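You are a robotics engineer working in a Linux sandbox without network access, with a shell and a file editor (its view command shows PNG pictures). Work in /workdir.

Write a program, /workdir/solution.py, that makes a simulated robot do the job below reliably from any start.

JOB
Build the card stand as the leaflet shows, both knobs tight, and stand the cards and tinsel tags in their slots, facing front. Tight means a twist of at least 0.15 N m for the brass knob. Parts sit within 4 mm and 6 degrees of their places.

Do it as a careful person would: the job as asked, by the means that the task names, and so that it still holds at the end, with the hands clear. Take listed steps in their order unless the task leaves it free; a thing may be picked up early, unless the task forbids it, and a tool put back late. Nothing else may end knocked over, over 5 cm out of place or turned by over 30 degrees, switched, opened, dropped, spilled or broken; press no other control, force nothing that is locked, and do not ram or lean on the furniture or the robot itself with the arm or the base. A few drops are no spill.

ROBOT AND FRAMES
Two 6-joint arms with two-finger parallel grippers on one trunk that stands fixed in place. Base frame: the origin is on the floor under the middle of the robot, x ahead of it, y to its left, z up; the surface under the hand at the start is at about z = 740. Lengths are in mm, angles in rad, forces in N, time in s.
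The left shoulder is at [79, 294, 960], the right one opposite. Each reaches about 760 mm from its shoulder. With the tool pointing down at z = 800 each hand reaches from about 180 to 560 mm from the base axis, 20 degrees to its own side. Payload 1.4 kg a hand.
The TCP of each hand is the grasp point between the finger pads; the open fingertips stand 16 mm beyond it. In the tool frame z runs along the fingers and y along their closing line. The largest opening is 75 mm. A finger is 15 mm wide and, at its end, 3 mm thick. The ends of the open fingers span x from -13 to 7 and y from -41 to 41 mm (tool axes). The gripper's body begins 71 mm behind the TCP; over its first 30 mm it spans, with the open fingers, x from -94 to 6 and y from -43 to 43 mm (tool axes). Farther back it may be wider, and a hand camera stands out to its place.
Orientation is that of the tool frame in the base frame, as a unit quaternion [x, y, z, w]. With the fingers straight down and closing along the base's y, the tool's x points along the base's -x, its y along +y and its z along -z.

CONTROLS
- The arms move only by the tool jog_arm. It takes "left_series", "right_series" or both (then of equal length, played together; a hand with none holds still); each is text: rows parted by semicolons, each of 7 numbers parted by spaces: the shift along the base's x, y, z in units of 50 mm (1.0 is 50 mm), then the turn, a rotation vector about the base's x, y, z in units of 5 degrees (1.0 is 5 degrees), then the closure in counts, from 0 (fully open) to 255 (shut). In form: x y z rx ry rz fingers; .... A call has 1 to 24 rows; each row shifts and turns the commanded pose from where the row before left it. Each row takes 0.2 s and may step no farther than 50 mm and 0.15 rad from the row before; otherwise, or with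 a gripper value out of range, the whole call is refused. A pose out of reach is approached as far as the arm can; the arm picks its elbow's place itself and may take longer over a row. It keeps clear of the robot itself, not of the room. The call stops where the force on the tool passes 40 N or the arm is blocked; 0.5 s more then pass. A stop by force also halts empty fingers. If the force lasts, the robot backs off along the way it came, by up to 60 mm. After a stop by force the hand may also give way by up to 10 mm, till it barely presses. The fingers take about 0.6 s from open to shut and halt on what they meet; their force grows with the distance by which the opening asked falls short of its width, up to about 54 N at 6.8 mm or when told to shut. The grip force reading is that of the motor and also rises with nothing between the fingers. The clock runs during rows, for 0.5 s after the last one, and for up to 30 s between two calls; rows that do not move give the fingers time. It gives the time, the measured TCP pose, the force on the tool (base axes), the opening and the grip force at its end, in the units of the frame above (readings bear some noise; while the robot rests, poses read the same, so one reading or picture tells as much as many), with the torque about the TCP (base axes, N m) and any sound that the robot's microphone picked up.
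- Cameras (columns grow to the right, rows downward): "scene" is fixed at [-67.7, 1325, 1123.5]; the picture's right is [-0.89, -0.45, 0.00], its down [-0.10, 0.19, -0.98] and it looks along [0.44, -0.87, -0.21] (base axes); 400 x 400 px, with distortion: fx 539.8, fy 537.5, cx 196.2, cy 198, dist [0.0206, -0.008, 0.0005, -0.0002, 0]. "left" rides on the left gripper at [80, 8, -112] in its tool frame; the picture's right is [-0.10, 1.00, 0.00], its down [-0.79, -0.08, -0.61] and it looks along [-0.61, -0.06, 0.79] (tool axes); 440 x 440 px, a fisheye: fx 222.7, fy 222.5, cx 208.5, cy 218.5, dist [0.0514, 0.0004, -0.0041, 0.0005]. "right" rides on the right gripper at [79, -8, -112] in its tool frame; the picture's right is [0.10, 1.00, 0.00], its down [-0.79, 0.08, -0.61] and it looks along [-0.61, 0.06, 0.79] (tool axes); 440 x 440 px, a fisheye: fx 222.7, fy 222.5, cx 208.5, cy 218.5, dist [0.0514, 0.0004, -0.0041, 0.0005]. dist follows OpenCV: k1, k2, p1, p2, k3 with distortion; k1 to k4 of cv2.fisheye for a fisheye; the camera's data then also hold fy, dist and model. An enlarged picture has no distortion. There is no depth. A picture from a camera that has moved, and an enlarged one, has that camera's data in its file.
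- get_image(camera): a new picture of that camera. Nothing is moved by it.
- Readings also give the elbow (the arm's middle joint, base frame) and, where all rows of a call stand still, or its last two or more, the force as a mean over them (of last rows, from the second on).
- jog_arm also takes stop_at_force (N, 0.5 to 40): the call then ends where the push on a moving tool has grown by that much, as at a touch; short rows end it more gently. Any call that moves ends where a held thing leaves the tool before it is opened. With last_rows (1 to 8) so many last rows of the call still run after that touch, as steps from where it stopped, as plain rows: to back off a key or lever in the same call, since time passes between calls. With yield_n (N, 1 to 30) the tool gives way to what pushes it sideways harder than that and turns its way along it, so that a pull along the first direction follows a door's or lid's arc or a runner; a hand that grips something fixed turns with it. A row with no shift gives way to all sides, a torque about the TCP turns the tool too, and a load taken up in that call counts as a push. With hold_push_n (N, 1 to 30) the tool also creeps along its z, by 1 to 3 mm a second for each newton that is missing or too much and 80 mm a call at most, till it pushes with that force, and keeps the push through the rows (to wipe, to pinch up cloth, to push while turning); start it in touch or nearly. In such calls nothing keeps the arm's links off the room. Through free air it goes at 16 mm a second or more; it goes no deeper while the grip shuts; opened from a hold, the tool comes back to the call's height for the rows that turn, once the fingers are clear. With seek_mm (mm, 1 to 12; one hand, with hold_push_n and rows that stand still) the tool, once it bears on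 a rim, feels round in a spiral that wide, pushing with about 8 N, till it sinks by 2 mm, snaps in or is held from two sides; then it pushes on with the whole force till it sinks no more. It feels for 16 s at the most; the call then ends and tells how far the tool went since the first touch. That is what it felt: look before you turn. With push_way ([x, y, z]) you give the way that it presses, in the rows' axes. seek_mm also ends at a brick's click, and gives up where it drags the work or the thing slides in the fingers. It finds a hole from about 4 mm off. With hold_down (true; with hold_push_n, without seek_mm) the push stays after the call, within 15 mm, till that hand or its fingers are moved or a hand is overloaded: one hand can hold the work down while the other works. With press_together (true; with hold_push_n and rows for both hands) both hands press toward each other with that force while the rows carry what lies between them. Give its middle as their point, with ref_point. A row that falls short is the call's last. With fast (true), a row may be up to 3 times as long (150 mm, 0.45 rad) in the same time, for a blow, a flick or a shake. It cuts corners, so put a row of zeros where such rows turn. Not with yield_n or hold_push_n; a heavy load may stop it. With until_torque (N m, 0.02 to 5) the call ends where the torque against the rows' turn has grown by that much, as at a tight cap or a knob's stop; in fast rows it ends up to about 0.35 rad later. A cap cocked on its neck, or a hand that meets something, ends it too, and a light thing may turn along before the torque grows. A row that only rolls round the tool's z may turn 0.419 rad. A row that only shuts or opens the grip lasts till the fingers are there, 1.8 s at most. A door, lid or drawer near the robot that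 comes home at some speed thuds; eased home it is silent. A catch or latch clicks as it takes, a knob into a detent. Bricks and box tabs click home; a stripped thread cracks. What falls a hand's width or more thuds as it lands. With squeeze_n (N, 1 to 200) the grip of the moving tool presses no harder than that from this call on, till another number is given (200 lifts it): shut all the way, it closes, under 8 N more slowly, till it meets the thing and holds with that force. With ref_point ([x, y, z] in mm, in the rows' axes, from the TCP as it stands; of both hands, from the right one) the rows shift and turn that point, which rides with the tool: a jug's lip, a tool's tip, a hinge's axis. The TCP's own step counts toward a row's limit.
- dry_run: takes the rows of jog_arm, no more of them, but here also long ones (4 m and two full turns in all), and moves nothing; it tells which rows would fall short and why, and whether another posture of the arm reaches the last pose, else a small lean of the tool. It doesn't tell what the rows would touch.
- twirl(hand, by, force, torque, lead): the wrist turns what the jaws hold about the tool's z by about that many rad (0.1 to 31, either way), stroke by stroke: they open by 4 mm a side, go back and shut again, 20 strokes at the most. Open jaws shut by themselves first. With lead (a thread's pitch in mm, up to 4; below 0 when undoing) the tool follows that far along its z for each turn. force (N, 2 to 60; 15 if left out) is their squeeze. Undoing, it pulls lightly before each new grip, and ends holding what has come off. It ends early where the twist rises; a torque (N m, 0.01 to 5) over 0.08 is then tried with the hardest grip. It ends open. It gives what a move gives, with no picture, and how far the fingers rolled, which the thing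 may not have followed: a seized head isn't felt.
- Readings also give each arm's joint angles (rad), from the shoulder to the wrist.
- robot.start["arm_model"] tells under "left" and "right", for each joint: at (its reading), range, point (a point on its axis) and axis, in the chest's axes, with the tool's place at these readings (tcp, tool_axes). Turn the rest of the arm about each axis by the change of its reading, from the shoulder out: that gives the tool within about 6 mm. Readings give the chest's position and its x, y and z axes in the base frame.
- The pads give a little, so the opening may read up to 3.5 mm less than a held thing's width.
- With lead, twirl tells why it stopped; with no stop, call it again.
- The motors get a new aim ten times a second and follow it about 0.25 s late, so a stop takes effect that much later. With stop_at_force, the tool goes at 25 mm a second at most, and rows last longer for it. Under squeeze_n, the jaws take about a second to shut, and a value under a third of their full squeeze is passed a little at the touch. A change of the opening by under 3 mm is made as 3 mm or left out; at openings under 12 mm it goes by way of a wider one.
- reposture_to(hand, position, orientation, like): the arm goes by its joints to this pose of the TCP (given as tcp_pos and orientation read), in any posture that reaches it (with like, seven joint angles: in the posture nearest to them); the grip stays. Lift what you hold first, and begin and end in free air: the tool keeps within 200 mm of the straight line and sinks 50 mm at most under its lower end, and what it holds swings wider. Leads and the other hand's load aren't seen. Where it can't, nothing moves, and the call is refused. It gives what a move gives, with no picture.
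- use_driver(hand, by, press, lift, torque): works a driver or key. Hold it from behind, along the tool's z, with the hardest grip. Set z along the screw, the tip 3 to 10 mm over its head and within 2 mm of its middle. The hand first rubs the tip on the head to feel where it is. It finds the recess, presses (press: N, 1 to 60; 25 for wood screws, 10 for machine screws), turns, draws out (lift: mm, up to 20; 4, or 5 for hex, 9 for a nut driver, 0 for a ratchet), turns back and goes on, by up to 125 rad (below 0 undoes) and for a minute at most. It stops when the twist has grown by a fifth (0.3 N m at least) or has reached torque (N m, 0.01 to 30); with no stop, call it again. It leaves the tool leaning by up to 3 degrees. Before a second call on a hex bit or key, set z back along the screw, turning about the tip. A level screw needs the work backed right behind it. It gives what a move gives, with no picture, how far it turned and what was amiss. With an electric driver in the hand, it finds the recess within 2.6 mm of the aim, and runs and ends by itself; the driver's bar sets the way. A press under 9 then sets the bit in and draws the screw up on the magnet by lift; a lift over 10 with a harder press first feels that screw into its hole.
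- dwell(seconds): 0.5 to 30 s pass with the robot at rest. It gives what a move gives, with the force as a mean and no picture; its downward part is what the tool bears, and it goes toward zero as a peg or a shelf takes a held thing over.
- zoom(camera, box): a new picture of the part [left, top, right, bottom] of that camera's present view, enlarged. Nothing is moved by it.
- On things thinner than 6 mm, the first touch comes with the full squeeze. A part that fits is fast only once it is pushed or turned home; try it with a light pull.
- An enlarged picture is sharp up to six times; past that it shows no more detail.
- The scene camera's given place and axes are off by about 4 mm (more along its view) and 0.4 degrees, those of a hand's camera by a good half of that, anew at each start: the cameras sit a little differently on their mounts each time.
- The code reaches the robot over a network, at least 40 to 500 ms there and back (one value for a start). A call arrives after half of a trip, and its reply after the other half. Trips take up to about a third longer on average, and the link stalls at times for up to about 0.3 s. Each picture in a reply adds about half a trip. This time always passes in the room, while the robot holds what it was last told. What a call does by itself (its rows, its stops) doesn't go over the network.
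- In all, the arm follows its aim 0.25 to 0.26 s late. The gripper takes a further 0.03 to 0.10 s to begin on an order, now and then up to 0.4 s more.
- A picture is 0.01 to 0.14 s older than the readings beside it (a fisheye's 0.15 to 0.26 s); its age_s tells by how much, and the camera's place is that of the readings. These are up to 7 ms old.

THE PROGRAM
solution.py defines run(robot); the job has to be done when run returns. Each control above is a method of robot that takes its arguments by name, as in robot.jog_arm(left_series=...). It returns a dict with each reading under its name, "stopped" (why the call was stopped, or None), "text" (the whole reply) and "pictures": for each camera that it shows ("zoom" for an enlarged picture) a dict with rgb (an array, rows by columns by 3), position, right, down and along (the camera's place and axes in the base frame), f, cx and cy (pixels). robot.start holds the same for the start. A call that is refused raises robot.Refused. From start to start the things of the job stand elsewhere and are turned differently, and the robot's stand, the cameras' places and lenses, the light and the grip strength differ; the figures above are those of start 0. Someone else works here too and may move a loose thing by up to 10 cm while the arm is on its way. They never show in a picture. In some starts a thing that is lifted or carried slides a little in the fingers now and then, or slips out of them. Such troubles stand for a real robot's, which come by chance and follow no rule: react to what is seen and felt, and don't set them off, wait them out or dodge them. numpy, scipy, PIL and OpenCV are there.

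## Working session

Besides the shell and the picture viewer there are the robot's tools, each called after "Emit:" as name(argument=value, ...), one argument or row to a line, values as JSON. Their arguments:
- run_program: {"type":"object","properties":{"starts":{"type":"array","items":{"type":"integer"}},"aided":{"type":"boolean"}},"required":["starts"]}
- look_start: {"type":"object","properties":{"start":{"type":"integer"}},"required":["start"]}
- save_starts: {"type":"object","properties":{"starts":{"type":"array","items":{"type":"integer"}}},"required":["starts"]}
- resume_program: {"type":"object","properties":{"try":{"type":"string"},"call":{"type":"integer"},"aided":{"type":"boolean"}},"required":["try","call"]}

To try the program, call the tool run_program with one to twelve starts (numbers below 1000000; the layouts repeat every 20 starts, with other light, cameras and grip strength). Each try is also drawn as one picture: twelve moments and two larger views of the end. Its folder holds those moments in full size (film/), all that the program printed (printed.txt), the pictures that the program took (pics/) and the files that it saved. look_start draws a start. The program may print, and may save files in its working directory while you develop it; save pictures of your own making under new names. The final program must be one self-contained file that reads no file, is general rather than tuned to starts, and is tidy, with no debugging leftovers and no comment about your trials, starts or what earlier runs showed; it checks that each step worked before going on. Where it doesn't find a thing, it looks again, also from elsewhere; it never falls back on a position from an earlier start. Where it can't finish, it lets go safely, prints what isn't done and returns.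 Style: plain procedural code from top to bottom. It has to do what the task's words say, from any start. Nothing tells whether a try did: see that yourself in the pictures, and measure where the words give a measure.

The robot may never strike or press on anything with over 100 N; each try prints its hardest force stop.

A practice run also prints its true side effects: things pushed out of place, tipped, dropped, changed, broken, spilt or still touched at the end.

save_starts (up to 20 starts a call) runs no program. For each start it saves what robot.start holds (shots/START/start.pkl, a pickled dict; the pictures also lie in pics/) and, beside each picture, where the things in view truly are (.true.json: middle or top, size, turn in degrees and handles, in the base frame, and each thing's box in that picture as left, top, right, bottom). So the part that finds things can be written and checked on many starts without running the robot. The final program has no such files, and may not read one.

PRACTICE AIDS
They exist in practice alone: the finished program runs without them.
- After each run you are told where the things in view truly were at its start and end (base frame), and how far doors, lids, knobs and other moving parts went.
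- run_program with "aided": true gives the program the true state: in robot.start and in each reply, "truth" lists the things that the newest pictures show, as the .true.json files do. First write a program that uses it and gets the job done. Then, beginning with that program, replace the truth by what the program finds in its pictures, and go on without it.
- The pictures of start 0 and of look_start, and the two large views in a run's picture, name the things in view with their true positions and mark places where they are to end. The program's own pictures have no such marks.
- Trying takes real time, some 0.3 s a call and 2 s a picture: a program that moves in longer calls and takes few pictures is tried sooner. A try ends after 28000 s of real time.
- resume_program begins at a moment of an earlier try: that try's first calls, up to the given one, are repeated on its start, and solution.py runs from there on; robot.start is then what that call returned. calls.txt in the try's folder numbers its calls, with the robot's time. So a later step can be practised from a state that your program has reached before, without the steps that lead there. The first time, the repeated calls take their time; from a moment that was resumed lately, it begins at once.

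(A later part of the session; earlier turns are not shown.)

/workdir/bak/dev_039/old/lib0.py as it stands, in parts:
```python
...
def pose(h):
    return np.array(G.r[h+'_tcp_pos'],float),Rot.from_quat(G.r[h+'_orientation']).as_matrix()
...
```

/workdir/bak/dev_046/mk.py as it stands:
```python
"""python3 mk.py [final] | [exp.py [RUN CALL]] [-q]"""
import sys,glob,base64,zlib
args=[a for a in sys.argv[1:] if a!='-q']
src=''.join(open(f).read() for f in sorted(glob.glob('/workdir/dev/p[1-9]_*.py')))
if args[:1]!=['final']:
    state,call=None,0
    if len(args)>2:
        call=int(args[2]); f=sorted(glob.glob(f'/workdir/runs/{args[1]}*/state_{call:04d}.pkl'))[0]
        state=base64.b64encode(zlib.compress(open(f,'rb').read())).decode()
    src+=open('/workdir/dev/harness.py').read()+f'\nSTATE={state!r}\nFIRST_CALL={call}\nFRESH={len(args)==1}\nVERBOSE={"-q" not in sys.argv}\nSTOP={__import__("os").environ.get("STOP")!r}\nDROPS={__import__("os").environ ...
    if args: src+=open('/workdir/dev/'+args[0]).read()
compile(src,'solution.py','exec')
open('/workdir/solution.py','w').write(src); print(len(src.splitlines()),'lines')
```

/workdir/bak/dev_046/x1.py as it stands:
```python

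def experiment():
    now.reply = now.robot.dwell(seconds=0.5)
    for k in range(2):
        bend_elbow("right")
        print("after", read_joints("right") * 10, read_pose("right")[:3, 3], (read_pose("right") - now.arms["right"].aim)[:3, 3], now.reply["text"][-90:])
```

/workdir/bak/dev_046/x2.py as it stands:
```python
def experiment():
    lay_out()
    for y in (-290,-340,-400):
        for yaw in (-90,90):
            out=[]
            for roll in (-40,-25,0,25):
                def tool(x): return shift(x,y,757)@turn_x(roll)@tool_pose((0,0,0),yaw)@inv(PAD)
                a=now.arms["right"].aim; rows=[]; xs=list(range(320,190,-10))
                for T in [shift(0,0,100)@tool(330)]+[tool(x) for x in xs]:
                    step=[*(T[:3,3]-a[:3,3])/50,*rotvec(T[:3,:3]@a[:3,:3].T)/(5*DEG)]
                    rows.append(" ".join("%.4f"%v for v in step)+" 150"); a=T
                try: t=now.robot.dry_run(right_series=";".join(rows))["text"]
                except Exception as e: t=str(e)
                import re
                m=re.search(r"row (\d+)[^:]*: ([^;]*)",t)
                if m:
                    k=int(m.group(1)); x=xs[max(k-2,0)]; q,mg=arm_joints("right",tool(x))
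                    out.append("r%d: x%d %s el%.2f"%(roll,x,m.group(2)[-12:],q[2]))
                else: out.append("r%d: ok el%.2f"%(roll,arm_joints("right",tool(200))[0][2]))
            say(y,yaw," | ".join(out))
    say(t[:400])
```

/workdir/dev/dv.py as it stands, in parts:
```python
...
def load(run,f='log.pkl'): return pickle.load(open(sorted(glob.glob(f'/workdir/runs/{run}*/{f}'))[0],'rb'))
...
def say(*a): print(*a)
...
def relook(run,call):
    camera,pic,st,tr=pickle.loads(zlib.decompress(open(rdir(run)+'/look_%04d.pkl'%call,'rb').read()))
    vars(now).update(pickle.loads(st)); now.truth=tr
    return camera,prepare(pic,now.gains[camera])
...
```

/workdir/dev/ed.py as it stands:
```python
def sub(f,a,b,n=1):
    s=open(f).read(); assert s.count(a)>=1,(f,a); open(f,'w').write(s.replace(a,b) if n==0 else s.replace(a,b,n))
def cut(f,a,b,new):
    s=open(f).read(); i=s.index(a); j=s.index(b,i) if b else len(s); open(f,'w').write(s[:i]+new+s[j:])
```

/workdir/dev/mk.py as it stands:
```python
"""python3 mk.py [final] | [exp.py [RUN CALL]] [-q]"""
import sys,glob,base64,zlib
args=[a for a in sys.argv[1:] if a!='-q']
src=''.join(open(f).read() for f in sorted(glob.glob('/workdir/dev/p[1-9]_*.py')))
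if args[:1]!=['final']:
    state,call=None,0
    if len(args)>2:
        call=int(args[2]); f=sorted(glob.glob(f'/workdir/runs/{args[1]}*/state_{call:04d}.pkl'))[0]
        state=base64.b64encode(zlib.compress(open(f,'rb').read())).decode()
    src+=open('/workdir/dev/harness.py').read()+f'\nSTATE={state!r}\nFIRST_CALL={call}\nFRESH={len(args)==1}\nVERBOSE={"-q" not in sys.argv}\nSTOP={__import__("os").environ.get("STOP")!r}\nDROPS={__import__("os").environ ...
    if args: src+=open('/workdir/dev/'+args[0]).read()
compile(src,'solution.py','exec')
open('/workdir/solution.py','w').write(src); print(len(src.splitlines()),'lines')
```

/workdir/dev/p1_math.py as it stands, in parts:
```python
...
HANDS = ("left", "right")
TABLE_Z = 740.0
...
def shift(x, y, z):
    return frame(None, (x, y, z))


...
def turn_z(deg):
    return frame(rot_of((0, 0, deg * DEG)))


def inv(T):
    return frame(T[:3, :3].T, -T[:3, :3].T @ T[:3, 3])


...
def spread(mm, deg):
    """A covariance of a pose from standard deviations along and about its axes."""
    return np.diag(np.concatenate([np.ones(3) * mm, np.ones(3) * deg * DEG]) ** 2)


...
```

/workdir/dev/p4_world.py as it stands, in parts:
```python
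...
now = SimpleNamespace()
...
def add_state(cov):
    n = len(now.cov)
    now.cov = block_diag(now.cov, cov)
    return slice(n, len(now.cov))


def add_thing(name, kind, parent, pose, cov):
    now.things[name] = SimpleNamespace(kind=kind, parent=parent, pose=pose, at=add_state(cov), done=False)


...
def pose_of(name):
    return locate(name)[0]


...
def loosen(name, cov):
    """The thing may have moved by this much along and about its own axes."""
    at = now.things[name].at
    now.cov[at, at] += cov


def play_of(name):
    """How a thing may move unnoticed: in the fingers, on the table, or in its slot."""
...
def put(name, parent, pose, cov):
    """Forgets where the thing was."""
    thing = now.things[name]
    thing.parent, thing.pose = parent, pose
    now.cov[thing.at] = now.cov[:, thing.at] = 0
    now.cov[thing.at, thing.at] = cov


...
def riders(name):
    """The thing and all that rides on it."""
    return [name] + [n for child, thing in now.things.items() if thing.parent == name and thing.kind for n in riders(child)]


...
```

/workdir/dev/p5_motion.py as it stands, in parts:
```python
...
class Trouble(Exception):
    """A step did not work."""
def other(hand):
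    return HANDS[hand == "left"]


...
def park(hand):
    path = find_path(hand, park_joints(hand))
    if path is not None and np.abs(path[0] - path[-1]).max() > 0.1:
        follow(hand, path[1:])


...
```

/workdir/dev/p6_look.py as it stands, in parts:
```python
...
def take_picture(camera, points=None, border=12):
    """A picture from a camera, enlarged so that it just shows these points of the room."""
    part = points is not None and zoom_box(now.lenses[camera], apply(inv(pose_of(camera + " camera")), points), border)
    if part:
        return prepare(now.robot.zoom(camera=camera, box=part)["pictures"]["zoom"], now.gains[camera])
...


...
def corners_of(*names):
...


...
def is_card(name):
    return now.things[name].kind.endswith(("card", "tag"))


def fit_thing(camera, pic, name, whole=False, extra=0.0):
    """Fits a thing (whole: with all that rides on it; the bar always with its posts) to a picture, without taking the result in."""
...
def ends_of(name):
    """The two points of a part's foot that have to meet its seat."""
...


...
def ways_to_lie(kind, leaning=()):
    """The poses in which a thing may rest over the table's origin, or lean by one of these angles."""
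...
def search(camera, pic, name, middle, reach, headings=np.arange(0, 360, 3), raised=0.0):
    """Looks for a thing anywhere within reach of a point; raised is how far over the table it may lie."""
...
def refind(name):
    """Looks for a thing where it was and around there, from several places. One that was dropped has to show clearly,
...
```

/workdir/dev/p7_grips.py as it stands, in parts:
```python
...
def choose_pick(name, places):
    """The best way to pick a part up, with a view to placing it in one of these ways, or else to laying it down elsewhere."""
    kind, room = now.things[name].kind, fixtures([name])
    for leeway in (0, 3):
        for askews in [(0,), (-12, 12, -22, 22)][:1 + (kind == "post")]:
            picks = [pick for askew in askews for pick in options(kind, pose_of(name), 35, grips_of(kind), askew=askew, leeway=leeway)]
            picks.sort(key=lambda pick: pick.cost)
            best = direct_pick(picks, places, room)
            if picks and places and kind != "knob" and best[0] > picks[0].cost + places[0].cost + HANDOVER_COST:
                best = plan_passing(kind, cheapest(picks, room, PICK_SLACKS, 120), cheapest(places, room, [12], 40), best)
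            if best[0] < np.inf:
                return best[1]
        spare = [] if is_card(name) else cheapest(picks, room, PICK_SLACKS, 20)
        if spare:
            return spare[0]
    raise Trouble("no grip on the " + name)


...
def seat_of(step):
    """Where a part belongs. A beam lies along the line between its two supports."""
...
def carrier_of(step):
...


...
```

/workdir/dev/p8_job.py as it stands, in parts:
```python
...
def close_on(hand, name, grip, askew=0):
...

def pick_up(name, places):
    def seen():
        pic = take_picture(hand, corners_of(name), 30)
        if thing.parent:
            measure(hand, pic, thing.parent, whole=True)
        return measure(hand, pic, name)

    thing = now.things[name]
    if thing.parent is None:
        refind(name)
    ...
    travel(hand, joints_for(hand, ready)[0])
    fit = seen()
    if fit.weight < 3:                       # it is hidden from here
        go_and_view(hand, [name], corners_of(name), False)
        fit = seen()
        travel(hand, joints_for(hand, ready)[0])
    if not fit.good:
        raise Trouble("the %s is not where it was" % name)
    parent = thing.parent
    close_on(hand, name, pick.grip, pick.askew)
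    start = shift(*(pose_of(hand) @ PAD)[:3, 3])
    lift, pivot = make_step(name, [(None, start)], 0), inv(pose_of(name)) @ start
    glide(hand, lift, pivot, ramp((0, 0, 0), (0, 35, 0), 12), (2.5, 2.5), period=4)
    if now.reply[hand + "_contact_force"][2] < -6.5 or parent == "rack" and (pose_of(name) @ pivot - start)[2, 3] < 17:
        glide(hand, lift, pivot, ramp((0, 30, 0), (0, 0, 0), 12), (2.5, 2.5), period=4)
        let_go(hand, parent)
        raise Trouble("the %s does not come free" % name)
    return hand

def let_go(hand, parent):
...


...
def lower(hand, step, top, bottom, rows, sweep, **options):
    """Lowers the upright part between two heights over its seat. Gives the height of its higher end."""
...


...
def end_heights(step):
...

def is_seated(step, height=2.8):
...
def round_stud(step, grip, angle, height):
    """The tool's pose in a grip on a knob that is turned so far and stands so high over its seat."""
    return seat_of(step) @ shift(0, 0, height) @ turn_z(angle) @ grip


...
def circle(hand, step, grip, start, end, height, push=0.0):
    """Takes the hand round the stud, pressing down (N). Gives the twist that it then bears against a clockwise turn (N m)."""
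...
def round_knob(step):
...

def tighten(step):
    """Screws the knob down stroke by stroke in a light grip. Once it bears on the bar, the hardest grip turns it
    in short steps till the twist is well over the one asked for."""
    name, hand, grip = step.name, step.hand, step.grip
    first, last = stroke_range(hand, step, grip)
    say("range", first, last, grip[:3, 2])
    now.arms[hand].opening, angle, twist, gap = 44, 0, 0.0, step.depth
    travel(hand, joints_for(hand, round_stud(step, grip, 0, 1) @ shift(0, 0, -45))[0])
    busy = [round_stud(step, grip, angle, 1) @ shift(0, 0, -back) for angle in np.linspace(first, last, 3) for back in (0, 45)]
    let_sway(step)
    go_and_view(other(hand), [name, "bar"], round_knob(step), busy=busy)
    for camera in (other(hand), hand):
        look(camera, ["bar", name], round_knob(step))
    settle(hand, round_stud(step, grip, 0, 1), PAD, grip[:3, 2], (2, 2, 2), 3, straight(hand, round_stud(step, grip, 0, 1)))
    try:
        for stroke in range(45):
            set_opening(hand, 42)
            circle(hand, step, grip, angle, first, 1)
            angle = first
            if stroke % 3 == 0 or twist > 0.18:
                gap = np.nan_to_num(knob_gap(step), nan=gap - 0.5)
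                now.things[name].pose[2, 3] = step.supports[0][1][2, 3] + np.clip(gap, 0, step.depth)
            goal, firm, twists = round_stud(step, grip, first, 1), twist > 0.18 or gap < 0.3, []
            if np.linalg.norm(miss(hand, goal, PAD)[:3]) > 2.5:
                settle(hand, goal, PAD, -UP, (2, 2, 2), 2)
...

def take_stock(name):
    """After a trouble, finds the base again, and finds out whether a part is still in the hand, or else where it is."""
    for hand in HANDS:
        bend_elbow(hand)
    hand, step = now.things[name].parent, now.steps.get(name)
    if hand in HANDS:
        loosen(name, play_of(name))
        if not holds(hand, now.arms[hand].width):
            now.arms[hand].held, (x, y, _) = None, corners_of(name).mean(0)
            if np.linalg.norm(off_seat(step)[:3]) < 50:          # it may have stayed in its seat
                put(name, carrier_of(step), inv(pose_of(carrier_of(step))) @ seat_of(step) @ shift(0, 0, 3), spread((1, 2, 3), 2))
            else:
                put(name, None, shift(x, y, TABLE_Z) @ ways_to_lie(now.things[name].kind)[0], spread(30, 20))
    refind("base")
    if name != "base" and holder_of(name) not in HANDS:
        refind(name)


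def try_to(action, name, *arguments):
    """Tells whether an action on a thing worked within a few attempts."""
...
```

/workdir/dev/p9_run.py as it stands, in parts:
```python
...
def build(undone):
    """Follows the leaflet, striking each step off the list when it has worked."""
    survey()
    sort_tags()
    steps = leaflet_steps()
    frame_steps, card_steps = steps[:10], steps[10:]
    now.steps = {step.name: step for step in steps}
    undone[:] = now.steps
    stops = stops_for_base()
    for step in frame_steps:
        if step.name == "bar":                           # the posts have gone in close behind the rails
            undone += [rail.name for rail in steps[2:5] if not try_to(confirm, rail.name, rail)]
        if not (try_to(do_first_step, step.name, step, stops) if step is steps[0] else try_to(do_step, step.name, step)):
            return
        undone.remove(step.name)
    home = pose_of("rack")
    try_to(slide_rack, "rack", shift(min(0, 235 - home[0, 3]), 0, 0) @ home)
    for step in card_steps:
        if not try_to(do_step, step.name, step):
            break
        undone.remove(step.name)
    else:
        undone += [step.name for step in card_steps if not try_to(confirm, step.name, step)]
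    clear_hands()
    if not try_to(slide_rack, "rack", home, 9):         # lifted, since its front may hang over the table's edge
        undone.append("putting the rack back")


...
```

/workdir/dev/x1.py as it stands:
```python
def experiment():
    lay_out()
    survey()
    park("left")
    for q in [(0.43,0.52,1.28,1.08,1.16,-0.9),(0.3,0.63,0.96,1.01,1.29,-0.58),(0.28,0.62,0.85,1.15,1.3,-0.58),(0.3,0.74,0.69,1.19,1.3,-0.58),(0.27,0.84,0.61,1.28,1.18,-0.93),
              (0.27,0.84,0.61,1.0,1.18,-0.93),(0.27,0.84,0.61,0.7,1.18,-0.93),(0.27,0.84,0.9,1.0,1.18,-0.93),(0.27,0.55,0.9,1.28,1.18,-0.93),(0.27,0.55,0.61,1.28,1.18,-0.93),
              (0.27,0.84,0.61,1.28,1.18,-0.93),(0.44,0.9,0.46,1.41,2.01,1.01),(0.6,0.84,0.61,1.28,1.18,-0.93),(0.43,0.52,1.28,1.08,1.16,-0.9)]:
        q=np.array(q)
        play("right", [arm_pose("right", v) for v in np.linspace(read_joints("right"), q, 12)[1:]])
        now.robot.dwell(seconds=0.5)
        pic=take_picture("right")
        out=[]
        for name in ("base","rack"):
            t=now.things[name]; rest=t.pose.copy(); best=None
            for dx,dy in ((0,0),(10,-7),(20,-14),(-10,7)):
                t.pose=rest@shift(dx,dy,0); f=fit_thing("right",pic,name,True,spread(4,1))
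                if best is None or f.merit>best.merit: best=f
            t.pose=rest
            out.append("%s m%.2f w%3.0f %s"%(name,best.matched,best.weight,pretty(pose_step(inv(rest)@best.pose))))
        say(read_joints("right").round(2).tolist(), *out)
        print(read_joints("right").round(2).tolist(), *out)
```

Emit:
run_program(
  starts=[12],
)

```text
start 12: the program ran to its end; ended at 95 s after 52 calls; force stops 0; side effects: none; picture: runs/047_start12/film.png
truly, at the start (base frame, mm): stand base middle [484.0, 24.0, 768.0], turned -87.0 degrees; stepped side middle [304.0, -377.0, 804.0], turned -92.0 degrees; stepped side middle [384.0, -380.0, 804.0], turned -92.0 degrees; red rail middle [428.0, 299.0, 770.0], turned 0.0 degrees; green rail middle [463.0, 474.0, 763.0], turned -147.0 degrees; blue rail middle [428.0, 247.0, 770.0], turned 0.0 degrees; post middle [287.0, 50.0, 753.0], turned 78.0 degrees; post middle [330.0, 41.0, 753.0], turned 78.0 degrees; top bar middle [428.0, 351.0, 767.0], turned 0.0 degrees; tinsel tag middle [328.0, -255.0, 795.0], turned -92.0 degrees; tinsel tag middle [371.0, -256.0, 795.0], turned -92.0 degrees; tinsel tag middle [457.0, -259.0, 795.0], turned -92.0 degrees; tinsel tag middle [543.0, -262.0, 795.0], turned -92.0 degrees; tinsel tag middle [285.0, -253.0, 795.0], turned -92.0 degrees; tinsel tag middle [414.0, -258.0, 795.0], turned -92.0 degrees; tinsel tag middle [500.0, -261.0, 795.0], turned -92.0 degrees
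truly, at the end (base frame, mm): stand base middle [484.0, 24.0, 768.0], turned -87.0 degrees; stepped side middle [304.0, -377.0, 804.0], turned -92.0 degrees; stepped side middle [384.0, -380.0, 804.0], turned -92.0 degrees; red rail middle [428.0, 299.0, 770.0], turned 0.0 degrees; green rail middle [463.0, 474.0, 763.0], turned -147.0 degrees; blue rail middle [428.0, 247.0, 770.0], turned 0.0 degrees; post middle [287.0, 50.0, 753.0], turned 78.0 degrees; post middle [330.0, 41.0, 753.0], turned 78.0 degrees; top bar middle [428.0, 351.0, 767.0], turned 0.0 degrees; tinsel tag middle [328.0, -255.0, 795.0], turned -92.0 degrees; tinsel tag middle [371.0, -256.0, 795.0], turned -92.0 degrees; tinsel tag middle [457.0, -259.0, 795.0], turned -92.0 degrees; tinsel tag middle [543.0, -262.0, 795.0], turned -92.0 degrees; tinsel tag middle [285.0, -253.0, 795.0], turned -92.0 degrees; tinsel tag middle [414.0, -258.0, 795.0], turned -92.0 degrees; tinsel tag middle [500.0, -261.0, 795.0], turned -92.0 degrees
[0.44, 0.5, 1.3, 1.07, 1.17, -0.89] base m0.93 w 59 [ -3.5   4.3   2.6 | -0.0   0.0  -0.2] rack m0.00 w  0 [  0.0   0.0   0.0 |  0.0   0.0   0.0]
[0.3, 0.61, 0.97, 1.02, 1.28, -0.59] base m0.93 w 55 [  4.2   0.8   3.7 | -0.0   0.2  -0.5] rack m1.00 w  2 [  7.7  -3.2  -0.1 | -0.1   0.2   0.9]
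[0.28, 0.62, 0.85, 1.14, 1.3, -0.58] base m0.92 w 49 [  7.8  -1.9   4.0 | -0.0   0.1  -0.6] rack m0.90 w 14 [  3.9   2.2  -2.2 |  0.2  -0.4  -0.7]
[0.3, 0.73, 0.69, 1.18, 1.3, -0.58] base m0.91 w 53 [ 14.8  -4.5   4.8 |  0.0   0.1  -1.1] rack m1.00 w  2 [ 17.5  -9.8  -0.2 | -0.1   0.3   1.0]
[0.28, 0.82, 0.63, 1.26, 1.19, -0.92] base m0.94 w 57 [ 19.5  -8.5   4.7 |  0.0  -0.2  -1.5] rack m0.00 w  0 [  0.0   0.0   0.0 |  0.0   0.0   0.0]
[0.28, 0.83, 0.63, 0.99, 1.19, -0.92] base m0.96 w 42 [ 20.7  -8.1   7.0 | -0.0  -0.3  -1.7] rack m0.00 w  0 [  0.0   0.0   0.0 |  0.0   0.0   0.0]
[0.27, 0.84, 0.6, 0.71, 1.19, -0.92] base m0.88 w 30 [ 21.6  -7.3   6.0 |  0.5  -0.3  -1.6] rack m0.00 w  0 [  0.0   0.0   0.0 |  0.0   0.0   0.0]
[0.28, 0.84, 0.9, 0.98, 1.18, -0.93] base m0.93 w 56 [ 10.9  -2.3   5.6 |  0.1  -0.0  -0.9] rack m1.00 w  1 [-11.3   5.8  -0.7 | -0.1   0.2  -0.1]
[0.28, 0.56, 0.91, 1.26, 1.18, -0.93] base m0.92 w 50 [  1.4   2.2   4.0 | -0.1   0.1  -0.3] rack m0.94 w 10 [ -2.4   6.2   1.1 |  0.6  -0.7  -0.7]
[0.27, 0.53, 0.67, 1.25, 1.19, -0.92] base m0.93 w 42 [  8.8   0.3   6.4 | -0.0  -0.0  -0.5] rack m0.00 w  0 [  0.0   0.0   0.0 |  0.0   0.0   0.0]
[0.27, 0.81, 0.65, 1.25, 1.18, -0.93] base m0.95 w 57 [ 16.8  -5.0   5.0 |  0.1  -0.1  -1.2] rack m0.00 w  0 [  0.0   0.0   0.0 |  0.0   0.0   0.0]
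[0.43, 0.9, 0.45, 1.42, 2.0, 1.0] base m0.93 w 23 [ 24.9 -19.0   6.7 |  0.3  -0.5  -1.4] rack m0.81 w125 [ 15.1 -12.7  -2.0 | -0.3  -1.3  -1.9]
[0.6, 0.84, 0.63, 1.27, 1.2, -0.92] base m0.96 w 31 [ 12.5  -6.7   4.6 |  0.4  -0.2  -1.3] rack m0.00 w  0 [  0.0   0.0   0.0 |  0.0   0.0   0.0]
[0.44, 0.53, 1.27, 1.08, 1.17, -0.9] base m0.92 w 59 [ -2.6   4.6   4.1 | -0.0   0.1  -0.1] rack m0.00 w  0 [  0.0   0.0   0.0 |  0.0   0.0   0.0]
```

```bash
cd /workdir/dev; python3 - <<'E'
exec(open('/workdir/dev/dv.py').read())
np.set_printoptions(precision=1)
L=load('047')
for n,name,kw,r in L:
    if name=='dwell': print(n,r['right_tcp_pos'],r['right_contact_force'],r['right_wrist_torque'],r['right_elbow'],r['chest position'],np.round(r['chest axes'],3)[0].tolist(), r['left_tcp_pos'])
E
ls ../runs/047_start12/film
```

```text
12 [442.5, -85.9, 954.7] [-3.5, -0.4, -1.4] [-0.02, -0.03, -0.02] [193.1, -238.1, 1192.3] [0.0, -0.2, 960.1] [1.0, 0.0, 0.0] [275.2, 439.9, 1009.5]
15 [539.5, -124.9, 1006.1] [-3.7, -1.0, -1.1] [0.0, 0.03, 0.04] [223.9, -248.2, 1176.0] [0.0, -0.2, 960.1] [1.0, 0.0, 0.0] [274.5, 440.3, 1009.4]
18 [533.6, -138.6, 1034.2] [-3.8, -0.8, -1.9] [0.01, -0.05, -0.02] [226.1, -251.0, 1175.0] [0.0, -0.2, 960.1] [1.0, 0.0, 0.0] [274.3, 440.4, 1009.3]
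21 [552.1, -125.9, 1025.4] [-4.0, -1.7, -2.6] [0.04, -0.02, 0.0] [248.1, -241.9, 1155.9] [0.0, -0.2, 960.1] [1.0, 0.0, 0.0] [274.1, 440.4, 1009.1]
24 [557.1, -127.8, 1001.4] [-3.0, 0.0, -0.7] [0.0, -0.06, -0.01] [263.9, -241.8, 1140.9] [0.0, -0.2, 960.1] [1.0, 0.0, 0.0] [274.0, 440.1, 1008.9]
27 [614.1, -111.9, 1023.4] [0.9, 0.6, 0.5] [0.0, 0.01, -0.03] [266.1, -241.0, 1139.1] [0.0, -0.2, 960.1] [1.0, 0.0, 0.0] [273.8, 440.1, 1008.8]
30 [667.4, -98.2, 1076.0] [-0.5, -0.3, 0.1] [-0.02, 0.02, -0.02] [268.1, -241.0, 1136.8] [0.0, -0.2, 960.1] [1.0, 0.0, 0.0] [273.7, 440.1, 1008.7]
33 [572.5, -123.0, 922.8] [2.1, 0.6, 0.4] [0.04, -0.01, -0.01] [268.1, -241.0, 1136.8] [0.0, -0.2, 960.1] [1.0, 0.0, 0.0] [273.6, 440.1, 1008.7]
36 [503.0, -144.1, 1034.5] [0.0, 0.4, -0.3] [0.0, -0.01, 0.01] [214.0, -255.8, 1183.0] [0.0, -0.2, 960.1] [1.0, 0.0, 0.0] [273.5, 440.1, 1008.6]
39 [527.9, -137.3, 1128.0] [-1.1, -1.3, -0.9] [0.01, 0.02, 0.02] [207.9, -258.2, 1187.0] [0.0, -0.2, 960.1] [1.0, 0.0, 0.0] [273.5, 440.2, 1008.5]
42 [558.8, -131.9, 999.4] [1.3, 0.3, 0.9] [-0.02, 0.04, -0.03] [263.0, -244.0, 1142.0] [0.0, -0.2, 960.1] [1.0, 0.0, 0.0] [273.4, 440.1, 1008.4]
45 [546.2, -114.8, 1003.3] [-2.0, -0.8, -0.9] [0.03, 0.01, 0.01] [265.8, -205.1, 1124.0] [0.0, -0.2, 960.1] [1.0, 0.0, 0.0] [273.3, 440.1, 1008.4]
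48 [476.3, 20.2, 988.1] [-0.1, -0.3, 0.0] [-0.05, 0.0, 0.0] [239.0, -178.1, 1136.2] [0.0, -0.2, 960.1] [1.0, 0.0, 0.0] [273.3, 440.1, 1008.4]
51 [444.5, -83.8, 949.3] [2.3, 1.5, 1.0] [-0.05, 0.0, -0.03] [199.1, -235.2, 1187.9] [0.0, -0.2, 960.1] [1.0, 0.0, 0.0] [273.2, 440.0, 1008.4]
00_0s.png
01_13s.png
02_19s.png
03_32s.png
04_37s.png
05_47s.png
06_53s.png
07_63s.png
08_68s.png
09_81s.png
10_89s.png
11_95s.png
```

```bash
cd /workdir/dev; python3 - <<'E'
s=open('x1.py').read()
a=s.index('    for q in ['); b=s.index('        q=np.array(q)')
s=s[:a]+'''    for hand, q in product(("right","left"), [(0.43,0.52,1.28,1.08,1.16,-0.9),(0.28,0.62,0.85,1.15,1.3,-0.58),(0.27,0.84,0.61,1.28,1.18,-0.93),(0.43,0.52,1.28,1.08,1.16,-0.9)]):
        park(other(hand))
'''+s[b:].replace('"right"','hand').replace('("base","rack")','("base",)').replace('(20,-14),(-10,7)','(20,-14),(-10,7),(10,7),(20,14)')
open('x2.py','w').write(s)
E
python3 mk.py x2.py
```

```text
2541 lines
```

Emit:
run_program(
  starts=[32,0,13],
)

```text
start 32: the program ran to its end; ended at 61 s after 34 calls; force stops 0; side effects: none; picture: runs/048_start32/film.png
truly, at the start (base frame, mm): stand base middle [484.0, 24.0, 768.0], turned -87.0 degrees; stepped side middle [304.0, -377.0, 804.0], turned -92.0 degrees; stepped side middle [384.0, -380.0, 804.0], turned -92.0 degrees; red rail middle [428.0, 299.0, 770.0], turned 0.0 degrees; green rail middle [462.0, 474.0, 763.0], turned -147.0 degrees; blue rail middle [428.0, 247.0, 770.0], turned 0.0 degrees; post middle [287.0, 50.0, 753.0], turned 78.0 degrees; post middle [330.0, 41.0, 753.0], turned 78.0 degrees; top bar middle [428.0, 351.0, 767.0], turned 0.0 degrees; tinsel tag middle [328.0, -255.0, 795.0], turned -92.0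 degrees; tinsel tag middle [371.0, -256.0, 795.0], turned -92.0 degrees; tinsel tag middle [457.0, -259.0, 795.0], turned -92.0 degrees; tinsel tag middle [543.0, -262.0, 795.0], turned -92.0 degrees; tinsel tag middle [285.0, -253.0, 795.0], turned -92.0 degrees; tinsel tag middle [414.0, -258.0, 795.0], turned -92.0 degrees; tinsel tag middle [500.0, -260.0, 795.0], turned -92.0 degrees
truly, at the end (base frame, mm): stand base middle [484.0, 24.0, 768.0], turned -87.0 degrees; stepped side middle [304.0, -377.0, 804.0], turned -92.0 degrees; stepped side middle [384.0, -380.0, 804.0], turned -92.0 degrees; red rail middle [428.0, 299.0, 770.0], turned 0.0 degrees; green rail middle [462.0, 474.0, 763.0], turned -147.0 degrees; blue rail middle [428.0, 247.0, 770.0], turned 0.0 degrees; post middle [287.0, 50.0, 753.0], turned 78.0 degrees; post middle [330.0, 41.0, 753.0], turned 78.0 degrees; top bar middle [428.0, 351.0, 767.0], turned 0.0 degrees; tinsel tag middle [328.0, -255.0, 795.0], turned -92.0 degrees; tinsel tag middle [371.0, -256.0, 795.0], turned -92.0 degrees; tinsel tag middle [457.0, -259.0, 795.0], turned -92.0 degrees; tinsel tag middle [543.0, -262.0, 795.0], turned -92.0 degrees; tinsel tag middle [285.0, -253.0, 795.0], turned -92.0 degrees; tinsel tag middle [414.0, -258.0, 795.0], turned -92.0 degrees; tinsel tag middle [500.0, -260.0, 795.0], turned -92.0 degrees
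[0.44, 0.51, 1.29, 1.07, 1.17, -0.89] base m0.94 w 59 [ -1.8   0.1   0.6 | -0.0   0.2  -0.3]
[0.29, 0.61, 0.87, 1.14, 1.3, -0.58] base m0.93 w 49 [  7.5  -3.5   1.3 |  0.0   0.2  -0.7]
[0.27, 0.82, 0.63, 1.27, 1.19, -0.92] base m0.95 w 58 [ 19.0 -10.6   2.1 | -0.1  -0.1  -1.3]
[0.43, 0.53, 1.27, 1.08, 1.17, -0.9] base m0.93 w 59 [ -3.1   3.0   1.3 | -0.1   0.1   0.1]
[0.42, 0.51, 1.29, 1.09, 1.17, -0.9] base m0.97 w 49 [  5.6   2.8   2.8 | -0.7   0.1  -0.1]
[0.28, 0.61, 0.86, 1.15, 1.29, -0.59] base m0.95 w 45 [  4.4   5.3   0.6 | -0.4   0.1  -0.3]
[0.28, 0.84, 0.6, 1.28, 1.19, -0.92] base m0.95 w 47 [  8.8   6.3   2.4 | -0.5  -0.1   0.0]
[0.43, 0.53, 1.28, 1.08, 1.16, -0.9] base m0.97 w 49 [  6.2   1.9   3.4 | -0.9   0.0  -0.2]

start 0: the program ran to its end; ended at 61 s after 36 calls; force stops 0; side effects: none; picture: runs/048_start0/film.png
truly, at the start (base frame, mm): stand base middle [522.0, 12.0, 768.0], turned -99.0 degrees; stepped side middle [323.0, -377.0, 804.0], turned -93.0 degrees; stepped side middle [403.0, -382.0, 804.0], turned -93.0 degrees; red rail middle [466.0, 295.0, 770.0], turned -1.0 degrees; green rail middle [444.0, 491.0, 759.0], turned 40.0 degrees; blue rail middle [346.0, 83.0, 773.0], turned -101.0 degrees; post middle [298.0, 29.0, 753.0], turned 170.0 degrees; post middle [342.0, 28.0, 753.0], turned -176.0 degrees; top bar middle [467.0, 347.0, 767.0], turned -1.0 degrees; tinsel tag middle [350.0, -255.0, 795.0], turned -93.0 degrees; tinsel tag middle [393.0, -258.0, 795.0], turned -93.0 degrees; tinsel tag middle [479.0, -263.0, 795.0], turned -93.0 degrees; tinsel tag middle [565.0, -268.0, 795.0], turned -93.0 degrees; tinsel tag middle [307.0, -253.0, 795.0], turned -93.0 degrees; tinsel tag middle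 [436.0, -260.0, 795.0], turned -93.0 degrees; tinsel tag middle [522.0, -265.0, 795.0], turned -93.0 degrees
truly, at the end (base frame, mm): stand base middle [522.0, 12.0, 768.0], turned -99.0 degrees; stepped side middle [323.0, -377.0, 804.0], turned -93.0 degrees; stepped side middle [403.0, -382.0, 804.0], turned -93.0 degrees; red rail middle [466.0, 295.0, 770.0], turned -1.0 degrees; green rail middle [444.0, 491.0, 759.0], turned 40.0 degrees; blue rail middle [346.0, 83.0, 773.0], turned -101.0 degrees; post middle [298.0, 29.0, 753.0], turned 170.0 degrees; post middle [342.0, 28.0, 753.0], turned -176.0 degrees; top bar middle [467.0, 347.0, 767.0], turned -1.0 degrees; tinsel tag middle [350.0, -255.0, 795.0], turned -93.0 degrees; tinsel tag middle [393.0, -258.0, 795.0], turned -93.0 degrees; tinsel tag middle [479.0, -263.0, 795.0], turned -93.0 degrees; tinsel tag middle [565.0, -268.0, 795.0], turned -93.0 degrees; tinsel tag middle [307.0, -253.0, 795.0], turned -93.0 degrees; tinsel tag middle [436.0, -260.0, 795.0], turned -93.0 degrees; tinsel tag middle [522.0, -265.0, 795.0], turned -93.0 degrees
[0.44, 0.51, 1.29, 1.08, 1.17, -0.89] base m0.93 w 52 [  0.4  -3.2   1.5 | -0.2   0.2  -0.1]
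[0.28, 0.61, 0.86, 1.15, 1.3, -0.58] base m0.92 w 48 [  0.2  -2.2   2.5 | -0.1   0.2  -0.2]
[0.28, 0.82, 0.62, 1.27, 1.19, -0.92] base m0.93 w 57 [  0.8  -3.0   2.3 | -0.1   0.3  -0.0]
[0.43, 0.53, 1.27, 1.09, 1.16, -0.9] base m0.94 w 50 [ -0.4  -0.4   2.4 | -0.1   0.2   0.1]
[0.43, 0.51, 1.28, 1.08, 1.17, -0.89] base m0.92 w 60 [ -0.9  -1.4   2.2 | -0.1   0.5   0.1]
[0.28, 0.62, 0.84, 1.15, 1.29, -0.59] base m0.95 w 60 [ -0.8   1.6   0.9 | -0.1   0.3   0.3]
[0.27, 0.83, 0.61, 1.28, 1.19, -0.92] base m0.95 w 55 [ -0.7   0.4   2.4 | -0.2   0.5  -0.0]
[0.43, 0.54, 1.26, 1.09, 1.17, -0.9] base m0.91 w 60 [  0.5  -2.3   4.0 | -0.1   0.3  -0.0]

start 13: the program ran to its end; ended at 53 s after 34 calls; force stops 0; side effects: none; picture: runs/048_start13/film.png
truly, at the start (base frame, mm): stand base middle [428.0, 97.0, 768.0], turned -92.0 degrees; stepped side middle [250.0, -283.0, 804.0], turned -93.0 degrees; stepped side middle [330.0, -287.0, 804.0], turned -93.0 degrees; red rail middle [370.0, 388.0, 770.0], turned -1.0 degrees; green rail middle [387.0, 560.0, 759.0], turned -20.0 degrees; blue rail middle [369.0, 336.0, 770.0], turned -1.0 degrees; post middle [231.0, 151.0, 753.0], turned 86.0 degrees; post middle [275.0, 148.0, 753.0], turned 86.0 degrees; top bar middle [370.0, 440.0, 767.0], turned -1.0 degrees; tinsel tag middle [277.0, -161.0, 795.0], turned -93.0 degrees; tinsel tag middle [320.0, -164.0, 795.0], turned -93.0 degrees; tinsel tag middle [406.0, -168.0, 795.0], turned -93.0 degrees; tinsel tag middle [492.0, -173.0, 795.0], turned -93.0 degrees; tinsel tag middle [234.0, -159.0, 795.0], turned -93.0 degrees; tinsel tag middle [363.0, -166.0, 795.0], turned -93.0 degrees; tinsel tag middle [449.0, -171.0, 795.0], turned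 -93.0 degrees
truly, at the end (base frame, mm): stand base middle [428.0, 97.0, 768.0], turned -92.0 degrees; stepped side middle [250.0, -283.0, 804.0], turned -93.0 degrees; stepped side middle [330.0, -287.0, 804.0], turned -93.0 degrees; red rail middle [370.0, 388.0, 770.0], turned -1.0 degrees; green rail middle [387.0, 560.0, 759.0], turned -20.0 degrees; blue rail middle [369.0, 336.0, 770.0], turned -1.0 degrees; post middle [231.0, 151.0, 753.0], turned 86.0 degrees; post middle [275.0, 148.0, 753.0], turned 86.0 degrees; top bar middle [370.0, 440.0, 767.0], turned -1.0 degrees; tinsel tag middle [277.0, -161.0, 795.0], turned -93.0 degrees; tinsel tag middle [320.0, -164.0, 795.0], turned -93.0 degrees; tinsel tag middle [406.0, -168.0, 795.0], turned -93.0 degrees; tinsel tag middle [492.0, -173.0, 795.0], turned -93.0 degrees; tinsel tag middle [234.0, -159.0, 795.0], turned -93.0 degrees; tinsel tag middle [363.0, -166.0, 795.0], turned -93.0 degrees; tinsel tag middle [449.0, -171.0, 795.0], turned -93.0 degrees
[0.44, 0.5, 1.3, 1.07, 1.17, -0.89] base m0.94 w 55 [  2.8  -1.9   0.1 |  0.3   0.5  -0.3]
[0.29, 0.61, 0.86, 1.15, 1.3, -0.59] base m0.93 w 44 [  3.8  -2.7  -1.0 |  0.1   0.3  -0.1]
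[0.28, 0.82, 0.63, 1.27, 1.19, -0.92] base m0.88 w 55 [  4.4  -2.7   0.5 |  0.1   0.5  -0.2]
[0.43, 0.53, 1.28, 1.08, 1.17, -0.9] base m0.94 w 56 [  2.6   0.5   0.4 |  0.3   0.3  -0.2]
[0.43, 0.51, 1.29, 1.09, 1.17, -0.9] base m0.98 w 32 [  3.2   0.9   4.1 | -0.8   0.2  -0.1]
[0.28, 0.6, 0.87, 1.14, 1.29, -0.59] base m0.95 w 27 [  2.6   5.3   4.9 | -0.4  -0.2   0.6]
[0.28, 0.82, 0.64, 1.26, 1.19, -0.92] base m0.96 w 29 [  5.3   2.1   3.9 | -0.6   0.2  -0.1]
[0.43, 0.53, 1.28, 1.08, 1.17, -0.9] base m0.99 w 33 [  2.5   0.2   5.1 | -1.1   0.0  -0.0]
```

```bash
cd /workdir/dev
cat > k9.py <<'E'
exec(open('/workdir/dev/dv.py').read())
import re
np.set_printoptions(precision=1)
for f in sorted(glob.glob('/workdir/runs/046*/say.txt')):
    run=f.split('/')[-2]; on=None; out=[]
    for l in open(f):
        m=re.search(r'== (\w+) (\w+ \d)',l)
        if m: on=m.group(2) if m.group(1)=='tighten' else None; n=0
        m=re.match(r' *(\d+) +gap (\w)',l)
        if on and m and n<1:
            cam,pic=relook(run,int(m.group(1))); step=now.steps[on]
            if cam!=step.hand: continue
            n+=1
            fit=fit_thing(cam,pic,'bar',True,spread((8,8,1.5),0.5))
            off=(inv(seat_of(step))@fit.pose@step.supports[0][1])[:3,3]
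            out.append('%s m%.2f %s'%(on[-1],fit.matched,off))
    print(run[-3:],*out[:5],sep=' | ')
E
python3 k9.py; cat ed.py
```

```text
108 | 0 m0.78 [-0.8 -0.9 -0.8] | 1 m0.79 [ 0.4 -1.3 -0.3]
109 | 0 m0.81 [ 0.7  0.1 -0.9] | 1 m0.73 [-1.1 -0.5 -0.3]
110 | 0 m0.80 [-0.6 -0.7 -0.4] | 1 m0.77 [-0.7 -0.4 -0.1]
111 | 0 m0.76 [-0.7 -0.6 -0.4] | 1 m0.86 [ 1.1 -0.6  0.1]
112 | 0 m0.84 [-0.5  0.3 -0.4] | 1 m0.71 [ 9.6 -8.8  0.6] | 1 m0.85 [10.5 -9.8  0.1] | 1 m0.86 [ 10.1 -11.1   0.5] | 1 m0.90 [11.  -9.9  1.4]
113 | 0 m0.79 [ 1.5 -1.1  0.4] | 1 m0.81 [ 0.1  0.6 -0.5]
114 | 0 m0.77 [ 1.  -1.1 -0.1] | 1 m0.83 [ 1.5 -1.1 -0.8]
115 | 0 m0.79 [ 0.3 -0.6 -0.7] | 1 m0.78 [ 0.6  0.8 -0.2] | 1 m0.84 [ 0.7  1.1 -0.5]
116 | 0 m0.81 [-0.2 -0.2 -0.1] | 1 m0.68 [ 0.2  0.5 -0.4]
117 | 0 m0.81 [ 0.8  0.1 -0.1] | 1 m0.81 [0.5 0.3 0.1]
118 | 0 m0.84 [0.2 0.  0.1] | 1 m0.75 [ 2.  -0.4  0.3]
119 | 0 m0.86 [-0.5  0.3 -0.6] | 1 m0.89 [ 0.2 -0.5  0.4]
def sub(f,a,b,n=1):
    s=open(f).read(); assert s.count(a)>=1,(f,a); open(f,'w').write(s.replace(a,b) if n==0 else s.replace(a,b,n))
def cut(f,a,b,new):
    s=open(f).read(); i=s.index(a); j=s.index(b,i) if b else len(s); open(f,'w').write(s[:i]+new+s[j:])
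```

```bash
cd /workdir/dev; python3 - <<'E'
exec(open('ed.py').read())
f='p8_job.py'
sub(f,"    return seat_of(step) @ shift(0, 0, height) @ turn_z(angle) @ grip","    return seat_of(step) @ step.aside @ shift(0, 0, height) @ turn_z(angle) @ grip")
sub(f,'''def tighten(step):''','''def aim_at_knob(hand, step):
    """The arm's error changes with its posture, so the hand's own camera tells from close by where to circle."""
    fit = fit_thing(hand, take_picture(hand, round_knob(step)), "bar", True, spread((8, 8, 1.5), 0.5))
    if fit.good and fit.matched > 0.6:
        step.aside = shift(*(inv(seat_of(step)) @ fit.pose @ step.supports[0][1])[:2, 3], 0)
    say("   aim", fit.matched, step.aside[:2, 3])


def tighten(step):''')
sub(f,'''    try:
        for stroke in range(45):''','''    aim_at_knob(hand, step)
    try:
        for stroke in range(45):''')
# take_hold split off
sub(f,'''def pick_up(name, places):
    def seen():''','''def take_hold(name, places):
    """Grips a part where it is, with a view to placing it in one of these ways. Gives the hand."""
    def seen():''')
sub(f,'''    parent = thing.parent
    close_on(hand, name, pick.grip, pick.askew)
    start =''','''    thing.source = thing.parent, thing.pose
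    close_on(hand, name, pick.grip, pick.askew)
    return hand


def pick_up(name, places):
    parent, hand = now.things[name].parent, take_hold(name, places)
    start =''')
cut(f,'''            now.arms[hand].held, (x, y, _) = None''','''    refind("base")''','''            now.arms[hand].held, (x, y, _) = None, corners_of(name).mean(0)
            seat = carrier_of(step), inv(pose_of(carrier_of(step))) @ seat_of(step) @ shift(0, 0, 3)
            for parent, pose in (seat, thing.source):          # it may have stayed in its seat, or where it was taken
                if np.linalg.norm((pose_of(parent) @ pose - pose_of(name))[:3, 3]) < 50:
                    put(name, parent, pose, spread((1, 2, 3), 2))
                    break
            else:
                put(name, None, shift(x, y, TABLE_Z) @ ways_to_lie(thing.kind)[0], spread(30, 20))
''')
sub(f,'''    hand, step = now.things[name].parent, now.steps.get(name)
''','''    thing, step = now.things[name], now.steps.get(name)
    hand = thing.parent
''')
sub(f,'''def take_stock(name):''','''def press_home(rail):
    """A push on a rail's overhang may have levered its other end up. The card nearest to that end serves to press it down."""
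    loosen(rail.name, play_of(rail.name) / 4)
    refind(rail.name)
    if is_seated(rail, 4):
        return
    end = ends_of(rail.name)[np.argmax(end_heights(rail))]
    name = min(riders(rail.name)[1:], key=lambda name: abs(now.things[name].pose[1, 3] - end[1]))
    hand = take_hold(name, [])
    try:
        lower(hand, now.steps[name], -1, -9, 24, (2, 6))
    finally:
        let_go(hand, rail.name)
        put(name, rail.name, now.steps[name].supports[0][1], spread((1, 2, 3), 2))
        loosen(rail.name, play_of(rail.name))
    raise Trouble("the %s had to be pressed down" % rail.name)


def take_stock(name):''')
sub('p4_world.py',"at=add_state(cov), done=False)","at=add_state(cov), source=(parent, pose))")
sub('p9_run.py','''    else:
        undone += [step.name for step in card_steps''','''    else:
        undone += [rail.name for rail in steps[2:5] if not try_to(press_home, rail.name, rail)]
        undone += [step.name for step in card_steps''')
E
grep -n "aside" p*_*.py | grep -v "^p5\|^p6" | cut -c1-140
cat > x3.py <<'E'
def experiment():
    for t in now.things.values():
        t.source = t.parent, t.pose
    for name in ("red rail", "green rail", "blue rail"):
        say("press", name, try_to(press_home, name, now.steps[name]))
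    for hand in HANDS:
        park(hand)
E
python3 mk.py x3.py 046_start113 954
```

```text
p2_vision.py:129:    rays, aside = unit(P[keep]), unit(np.cross(P[keep], way[keep]))
p2_vision.py:130:    (depth_minus, minus, hit_minus), (depth_plus, plus, hit_plus) = [cast(scene, unit(rays + s * aside / pic["f"]), up) for
p2_vision.py:135:    keep, aside = keep[good], aside[good]
p2_vision.py:141:    sign = np.sign((slope * aside).sum(1))[:, None]
p7_grips.py:261:    the aim lies a little aside of it, and sinks if the part passes over it without a touch."""
p7_grips.py:262:    return SimpleNamespace(name=name, supports=supports, depth=depth, aside=np.eye(4), sink=0, push=np.zeros(3), hand=None)
p8_job.py:195:    seat, tool, path, extras = seat_of(step) @ step.aside, inv(now.things[step.name].pose @ pivot), [], []
p8_job.py:237:        return seat_of(step) @ step.aside @ pose @ inv(point), point
p8_job.py:373:        step.aside = spiral(attempt)
p8_job.py:416:    return seat_of(step) @ step.aside @ shift(0, 0, height) @ turn_z(angle) @ grip
p8_job.py:482:        step.aside = spiral(attempt)
p8_job.py:511:        step.aside = shift(*(inv(seat_of(step)) @ fit.pose @ step.supports[0][1])[:2, 3], 0)
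p8_job.py:512:    say("   aim", fit.matched, step.aside[:2, 3])
2566 lines
```

Emit:
resume_program(
  try="046_start113",
  call=954,
)

```text
start 113: the program ran to its end; ended at 2192 s after 53 calls; force stops 0; side effects: none; picture: runs/049_start113/film.png
truly, at the start (base frame, mm): stand base middle [428.0, 97.0, 768.0], turned -92.0 degrees; stepped side middle [250.0, -283.0, 804.0], turned -93.0 degrees; stepped side middle [330.0, -287.0, 804.0], turned -93.0 degrees; red rail middle [370.0, 388.0, 770.0], turned 0.0 degrees; green rail middle [387.0, 560.0, 759.0], turned -20.0 degrees; blue rail middle [369.0, 336.0, 770.0], turned 0.0 degrees; post middle [231.0, 151.0, 753.0], turned 86.0 degrees; post middle [274.0, 148.0, 753.0], turned 86.0 degrees; top bar middle [370.0, 440.0, 767.0], turned 0.0 degrees; tinsel tag middle [277.0, -161.0, 795.0], turned -93.0 degrees; tinsel tag middle [320.0, -164.0, 795.0], turned -93.0 degrees; tinsel tag middle [406.0, -168.0, 795.0], turned -93.0 degrees; tinsel tag middle [492.0, -173.0, 795.0], turned -93.0 degrees; tinsel tag middle [234.0, -159.0, 795.0], turned -93.0 degrees; tinsel tag middle [363.0, -166.0, 795.0], turned -93.0 degrees; tinsel tag middle [449.0, -171.0, 795.0], turned -93.0 degrees
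truly, at the end (base frame, mm): stand base middle [428.0, 97.0, 768.0], turned -92.0 degrees; stepped side middle [416.0, 215.0, 806.0], turned -2.0 degrees; stepped side middle [405.0, -20.0, 806.0], turned -3.0 degrees; red rail middle [369.0, 99.0, 791.0], turned -93.0 degrees; green rail middle [410.0, 97.0, 825.0], turned -92.0 degrees; blue rail middle [450.0, 95.0, 863.0], turned -93.0 degrees; post middle [501.0, 242.0, 865.0], turned 176.0 degrees; post middle [488.0, -54.0, 865.0], turned -4.0 degrees; top bar middle [494.0, 93.0, 946.0], turned -93.0 degrees; tinsel tag middle [380.0, 219.0, 837.0], turned -93.0 degrees; tinsel tag middle [375.0, 140.0, 839.0], turned -93.0 degrees; tinsel tag middle [371.0, 60.0, 841.0], turned -93.0 degrees; tinsel tag middle [366.0, -18.0, 843.0], turned -93.0 degrees; tinsel tag middle [407.0, 176.0, 873.0], turned -92.0 degrees; tinsel tag middle [404.0, 98.0, 873.0], turned -92.0 degrees; tinsel tag middle [401.0, 18.0, 873.0], turned -92.0 degrees
red rail: no grip on the tag 6
red rail: no grip on the tag 6
red rail: no grip on the tag 6
red rail: no grip on the tag 6
red rail: no grip on the tag 6
red rail: no grip on the tag 6
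red rail: no grip on the tag 6
red rail: no grip on the tag 6
```

```bash
cd /workdir/dev; grep -c "press_home\|aim_at_knob\|take_hold" p8_job.py p9_run.py; python3 - <<'E'
exec(open('ed.py').read())
sub('p7_grips.py',"        spare = [] if is_card(name) else","        spare = [] if places and is_card(name) else")
E
grep "seated\|press" ../runs/049_start113/say.txt | cut -c1-130 | sed -n '1,2p;9,20p'; python3 mk.py x3.py 046_start113 954
```

```text
p8_job.py:6
p9_run.py:1
 956    seated? red rail [ -2.0   0.1   2.9 | -1.5   4.0  -0.7] [ 6.1 -0.3]
 968    seated? red rail [ -3.7   0.3   3.8 | -1.2   8.4  -0.4] [6.2 1.4]
 994 press red rail False
1001    seated? green rail [  0.6   0.0   1.2 | -0.1  -2.4   0.8] [1.5 0.9]
1001 press green rail True
1006    seated? blue rail [  0.3   0.1  -0.1 |  0.3  -1.5   0.2] [-0.7  0.5]
1006 press blue rail True
2566 lines
```

Emit:
resume_program(
  try="046_start113",
  call=954,
)

```text
start 113: the program ran to its end; ended at 2522 s after 161 calls; force stops 0; side effects: none; picture: runs/050_start113/film.png
truly, at the start (base frame, mm): stand base middle [428.0, 97.0, 768.0], turned -92.0 degrees; stepped side middle [250.0, -283.0, 804.0], turned -93.0 degrees; stepped side middle [330.0, -287.0, 804.0], turned -93.0 degrees; red rail middle [370.0, 388.0, 770.0], turned 0.0 degrees; green rail middle [387.0, 560.0, 759.0], turned -20.0 degrees; blue rail middle [369.0, 336.0, 770.0], turned 0.0 degrees; post middle [231.0, 151.0, 753.0], turned 86.0 degrees; post middle [274.0, 148.0, 753.0], turned 86.0 degrees; top bar middle [370.0, 440.0, 767.0], turned 0.0 degrees; tinsel tag middle [277.0, -161.0, 795.0], turned -93.0 degrees; tinsel tag middle [320.0, -164.0, 795.0], turned -93.0 degrees; tinsel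 tag middle [406.0, -168.0, 795.0], turned -93.0 degrees; tinsel tag middle [492.0, -173.0, 795.0], turned -93.0 degrees; tinsel tag middle [234.0, -159.0, 795.0], turned -93.0 degrees; tinsel tag middle [363.0, -166.0, 795.0], turned -93.0 degrees; tinsel tag middle [449.0, -171.0, 795.0], turned -93.0 degrees
truly, at the end (base frame, mm): stand base middle [428.0, 97.0, 768.0], turned -92.0 degrees; stepped side middle [416.0, 215.0, 806.0], turned -3.0 degrees; stepped side middle [405.0, -20.0, 806.0], turned -3.0 degrees; red rail middle [371.0, 100.0, 789.0], turned -93.0 degrees; green rail middle [410.0, 98.0, 825.0], turned -92.0 degrees; blue rail middle [450.0, 95.0, 863.0], turned -93.0 degrees; post middle [501.0, 242.0, 865.0], turned 176.0 degrees; post middle [488.0, -54.0, 865.0], turned -4.0 degrees; top bar middle [494.0, 93.0, 946.0], turned -93.0 degrees; tinsel tag middle [383.0, 219.0, 837.0], turned -93.0 degrees; tinsel tag middle [379.0, 140.0, 837.0], turned -93.0 degrees; tinsel tag middle [376.0, 60.0, 837.0], turned -93.0 degrees; tinsel tag middle [372.0, -19.0, 837.0], turned -93.0 degrees; tinsel tag middle [408.0, 177.0, 873.0], turned -92.0 degrees; tinsel tag middle [404.0, 98.0, 873.0], turned -92.0 degrees; tinsel tag middle [401.0, 20.0, 873.0], turned -92.0 degrees
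red rail: the red rail had to be pressed down
red rail: the red rail had to be pressed down
green rail: cannot find the green rail
green rail: cannot find the green rail
green rail: cannot find the green rail
green rail: cannot find the green rail
green rail: cannot find the green rail
green rail: cannot find the green rail
green rail: cannot find the green rail
green rail: cannot find the green rail
```

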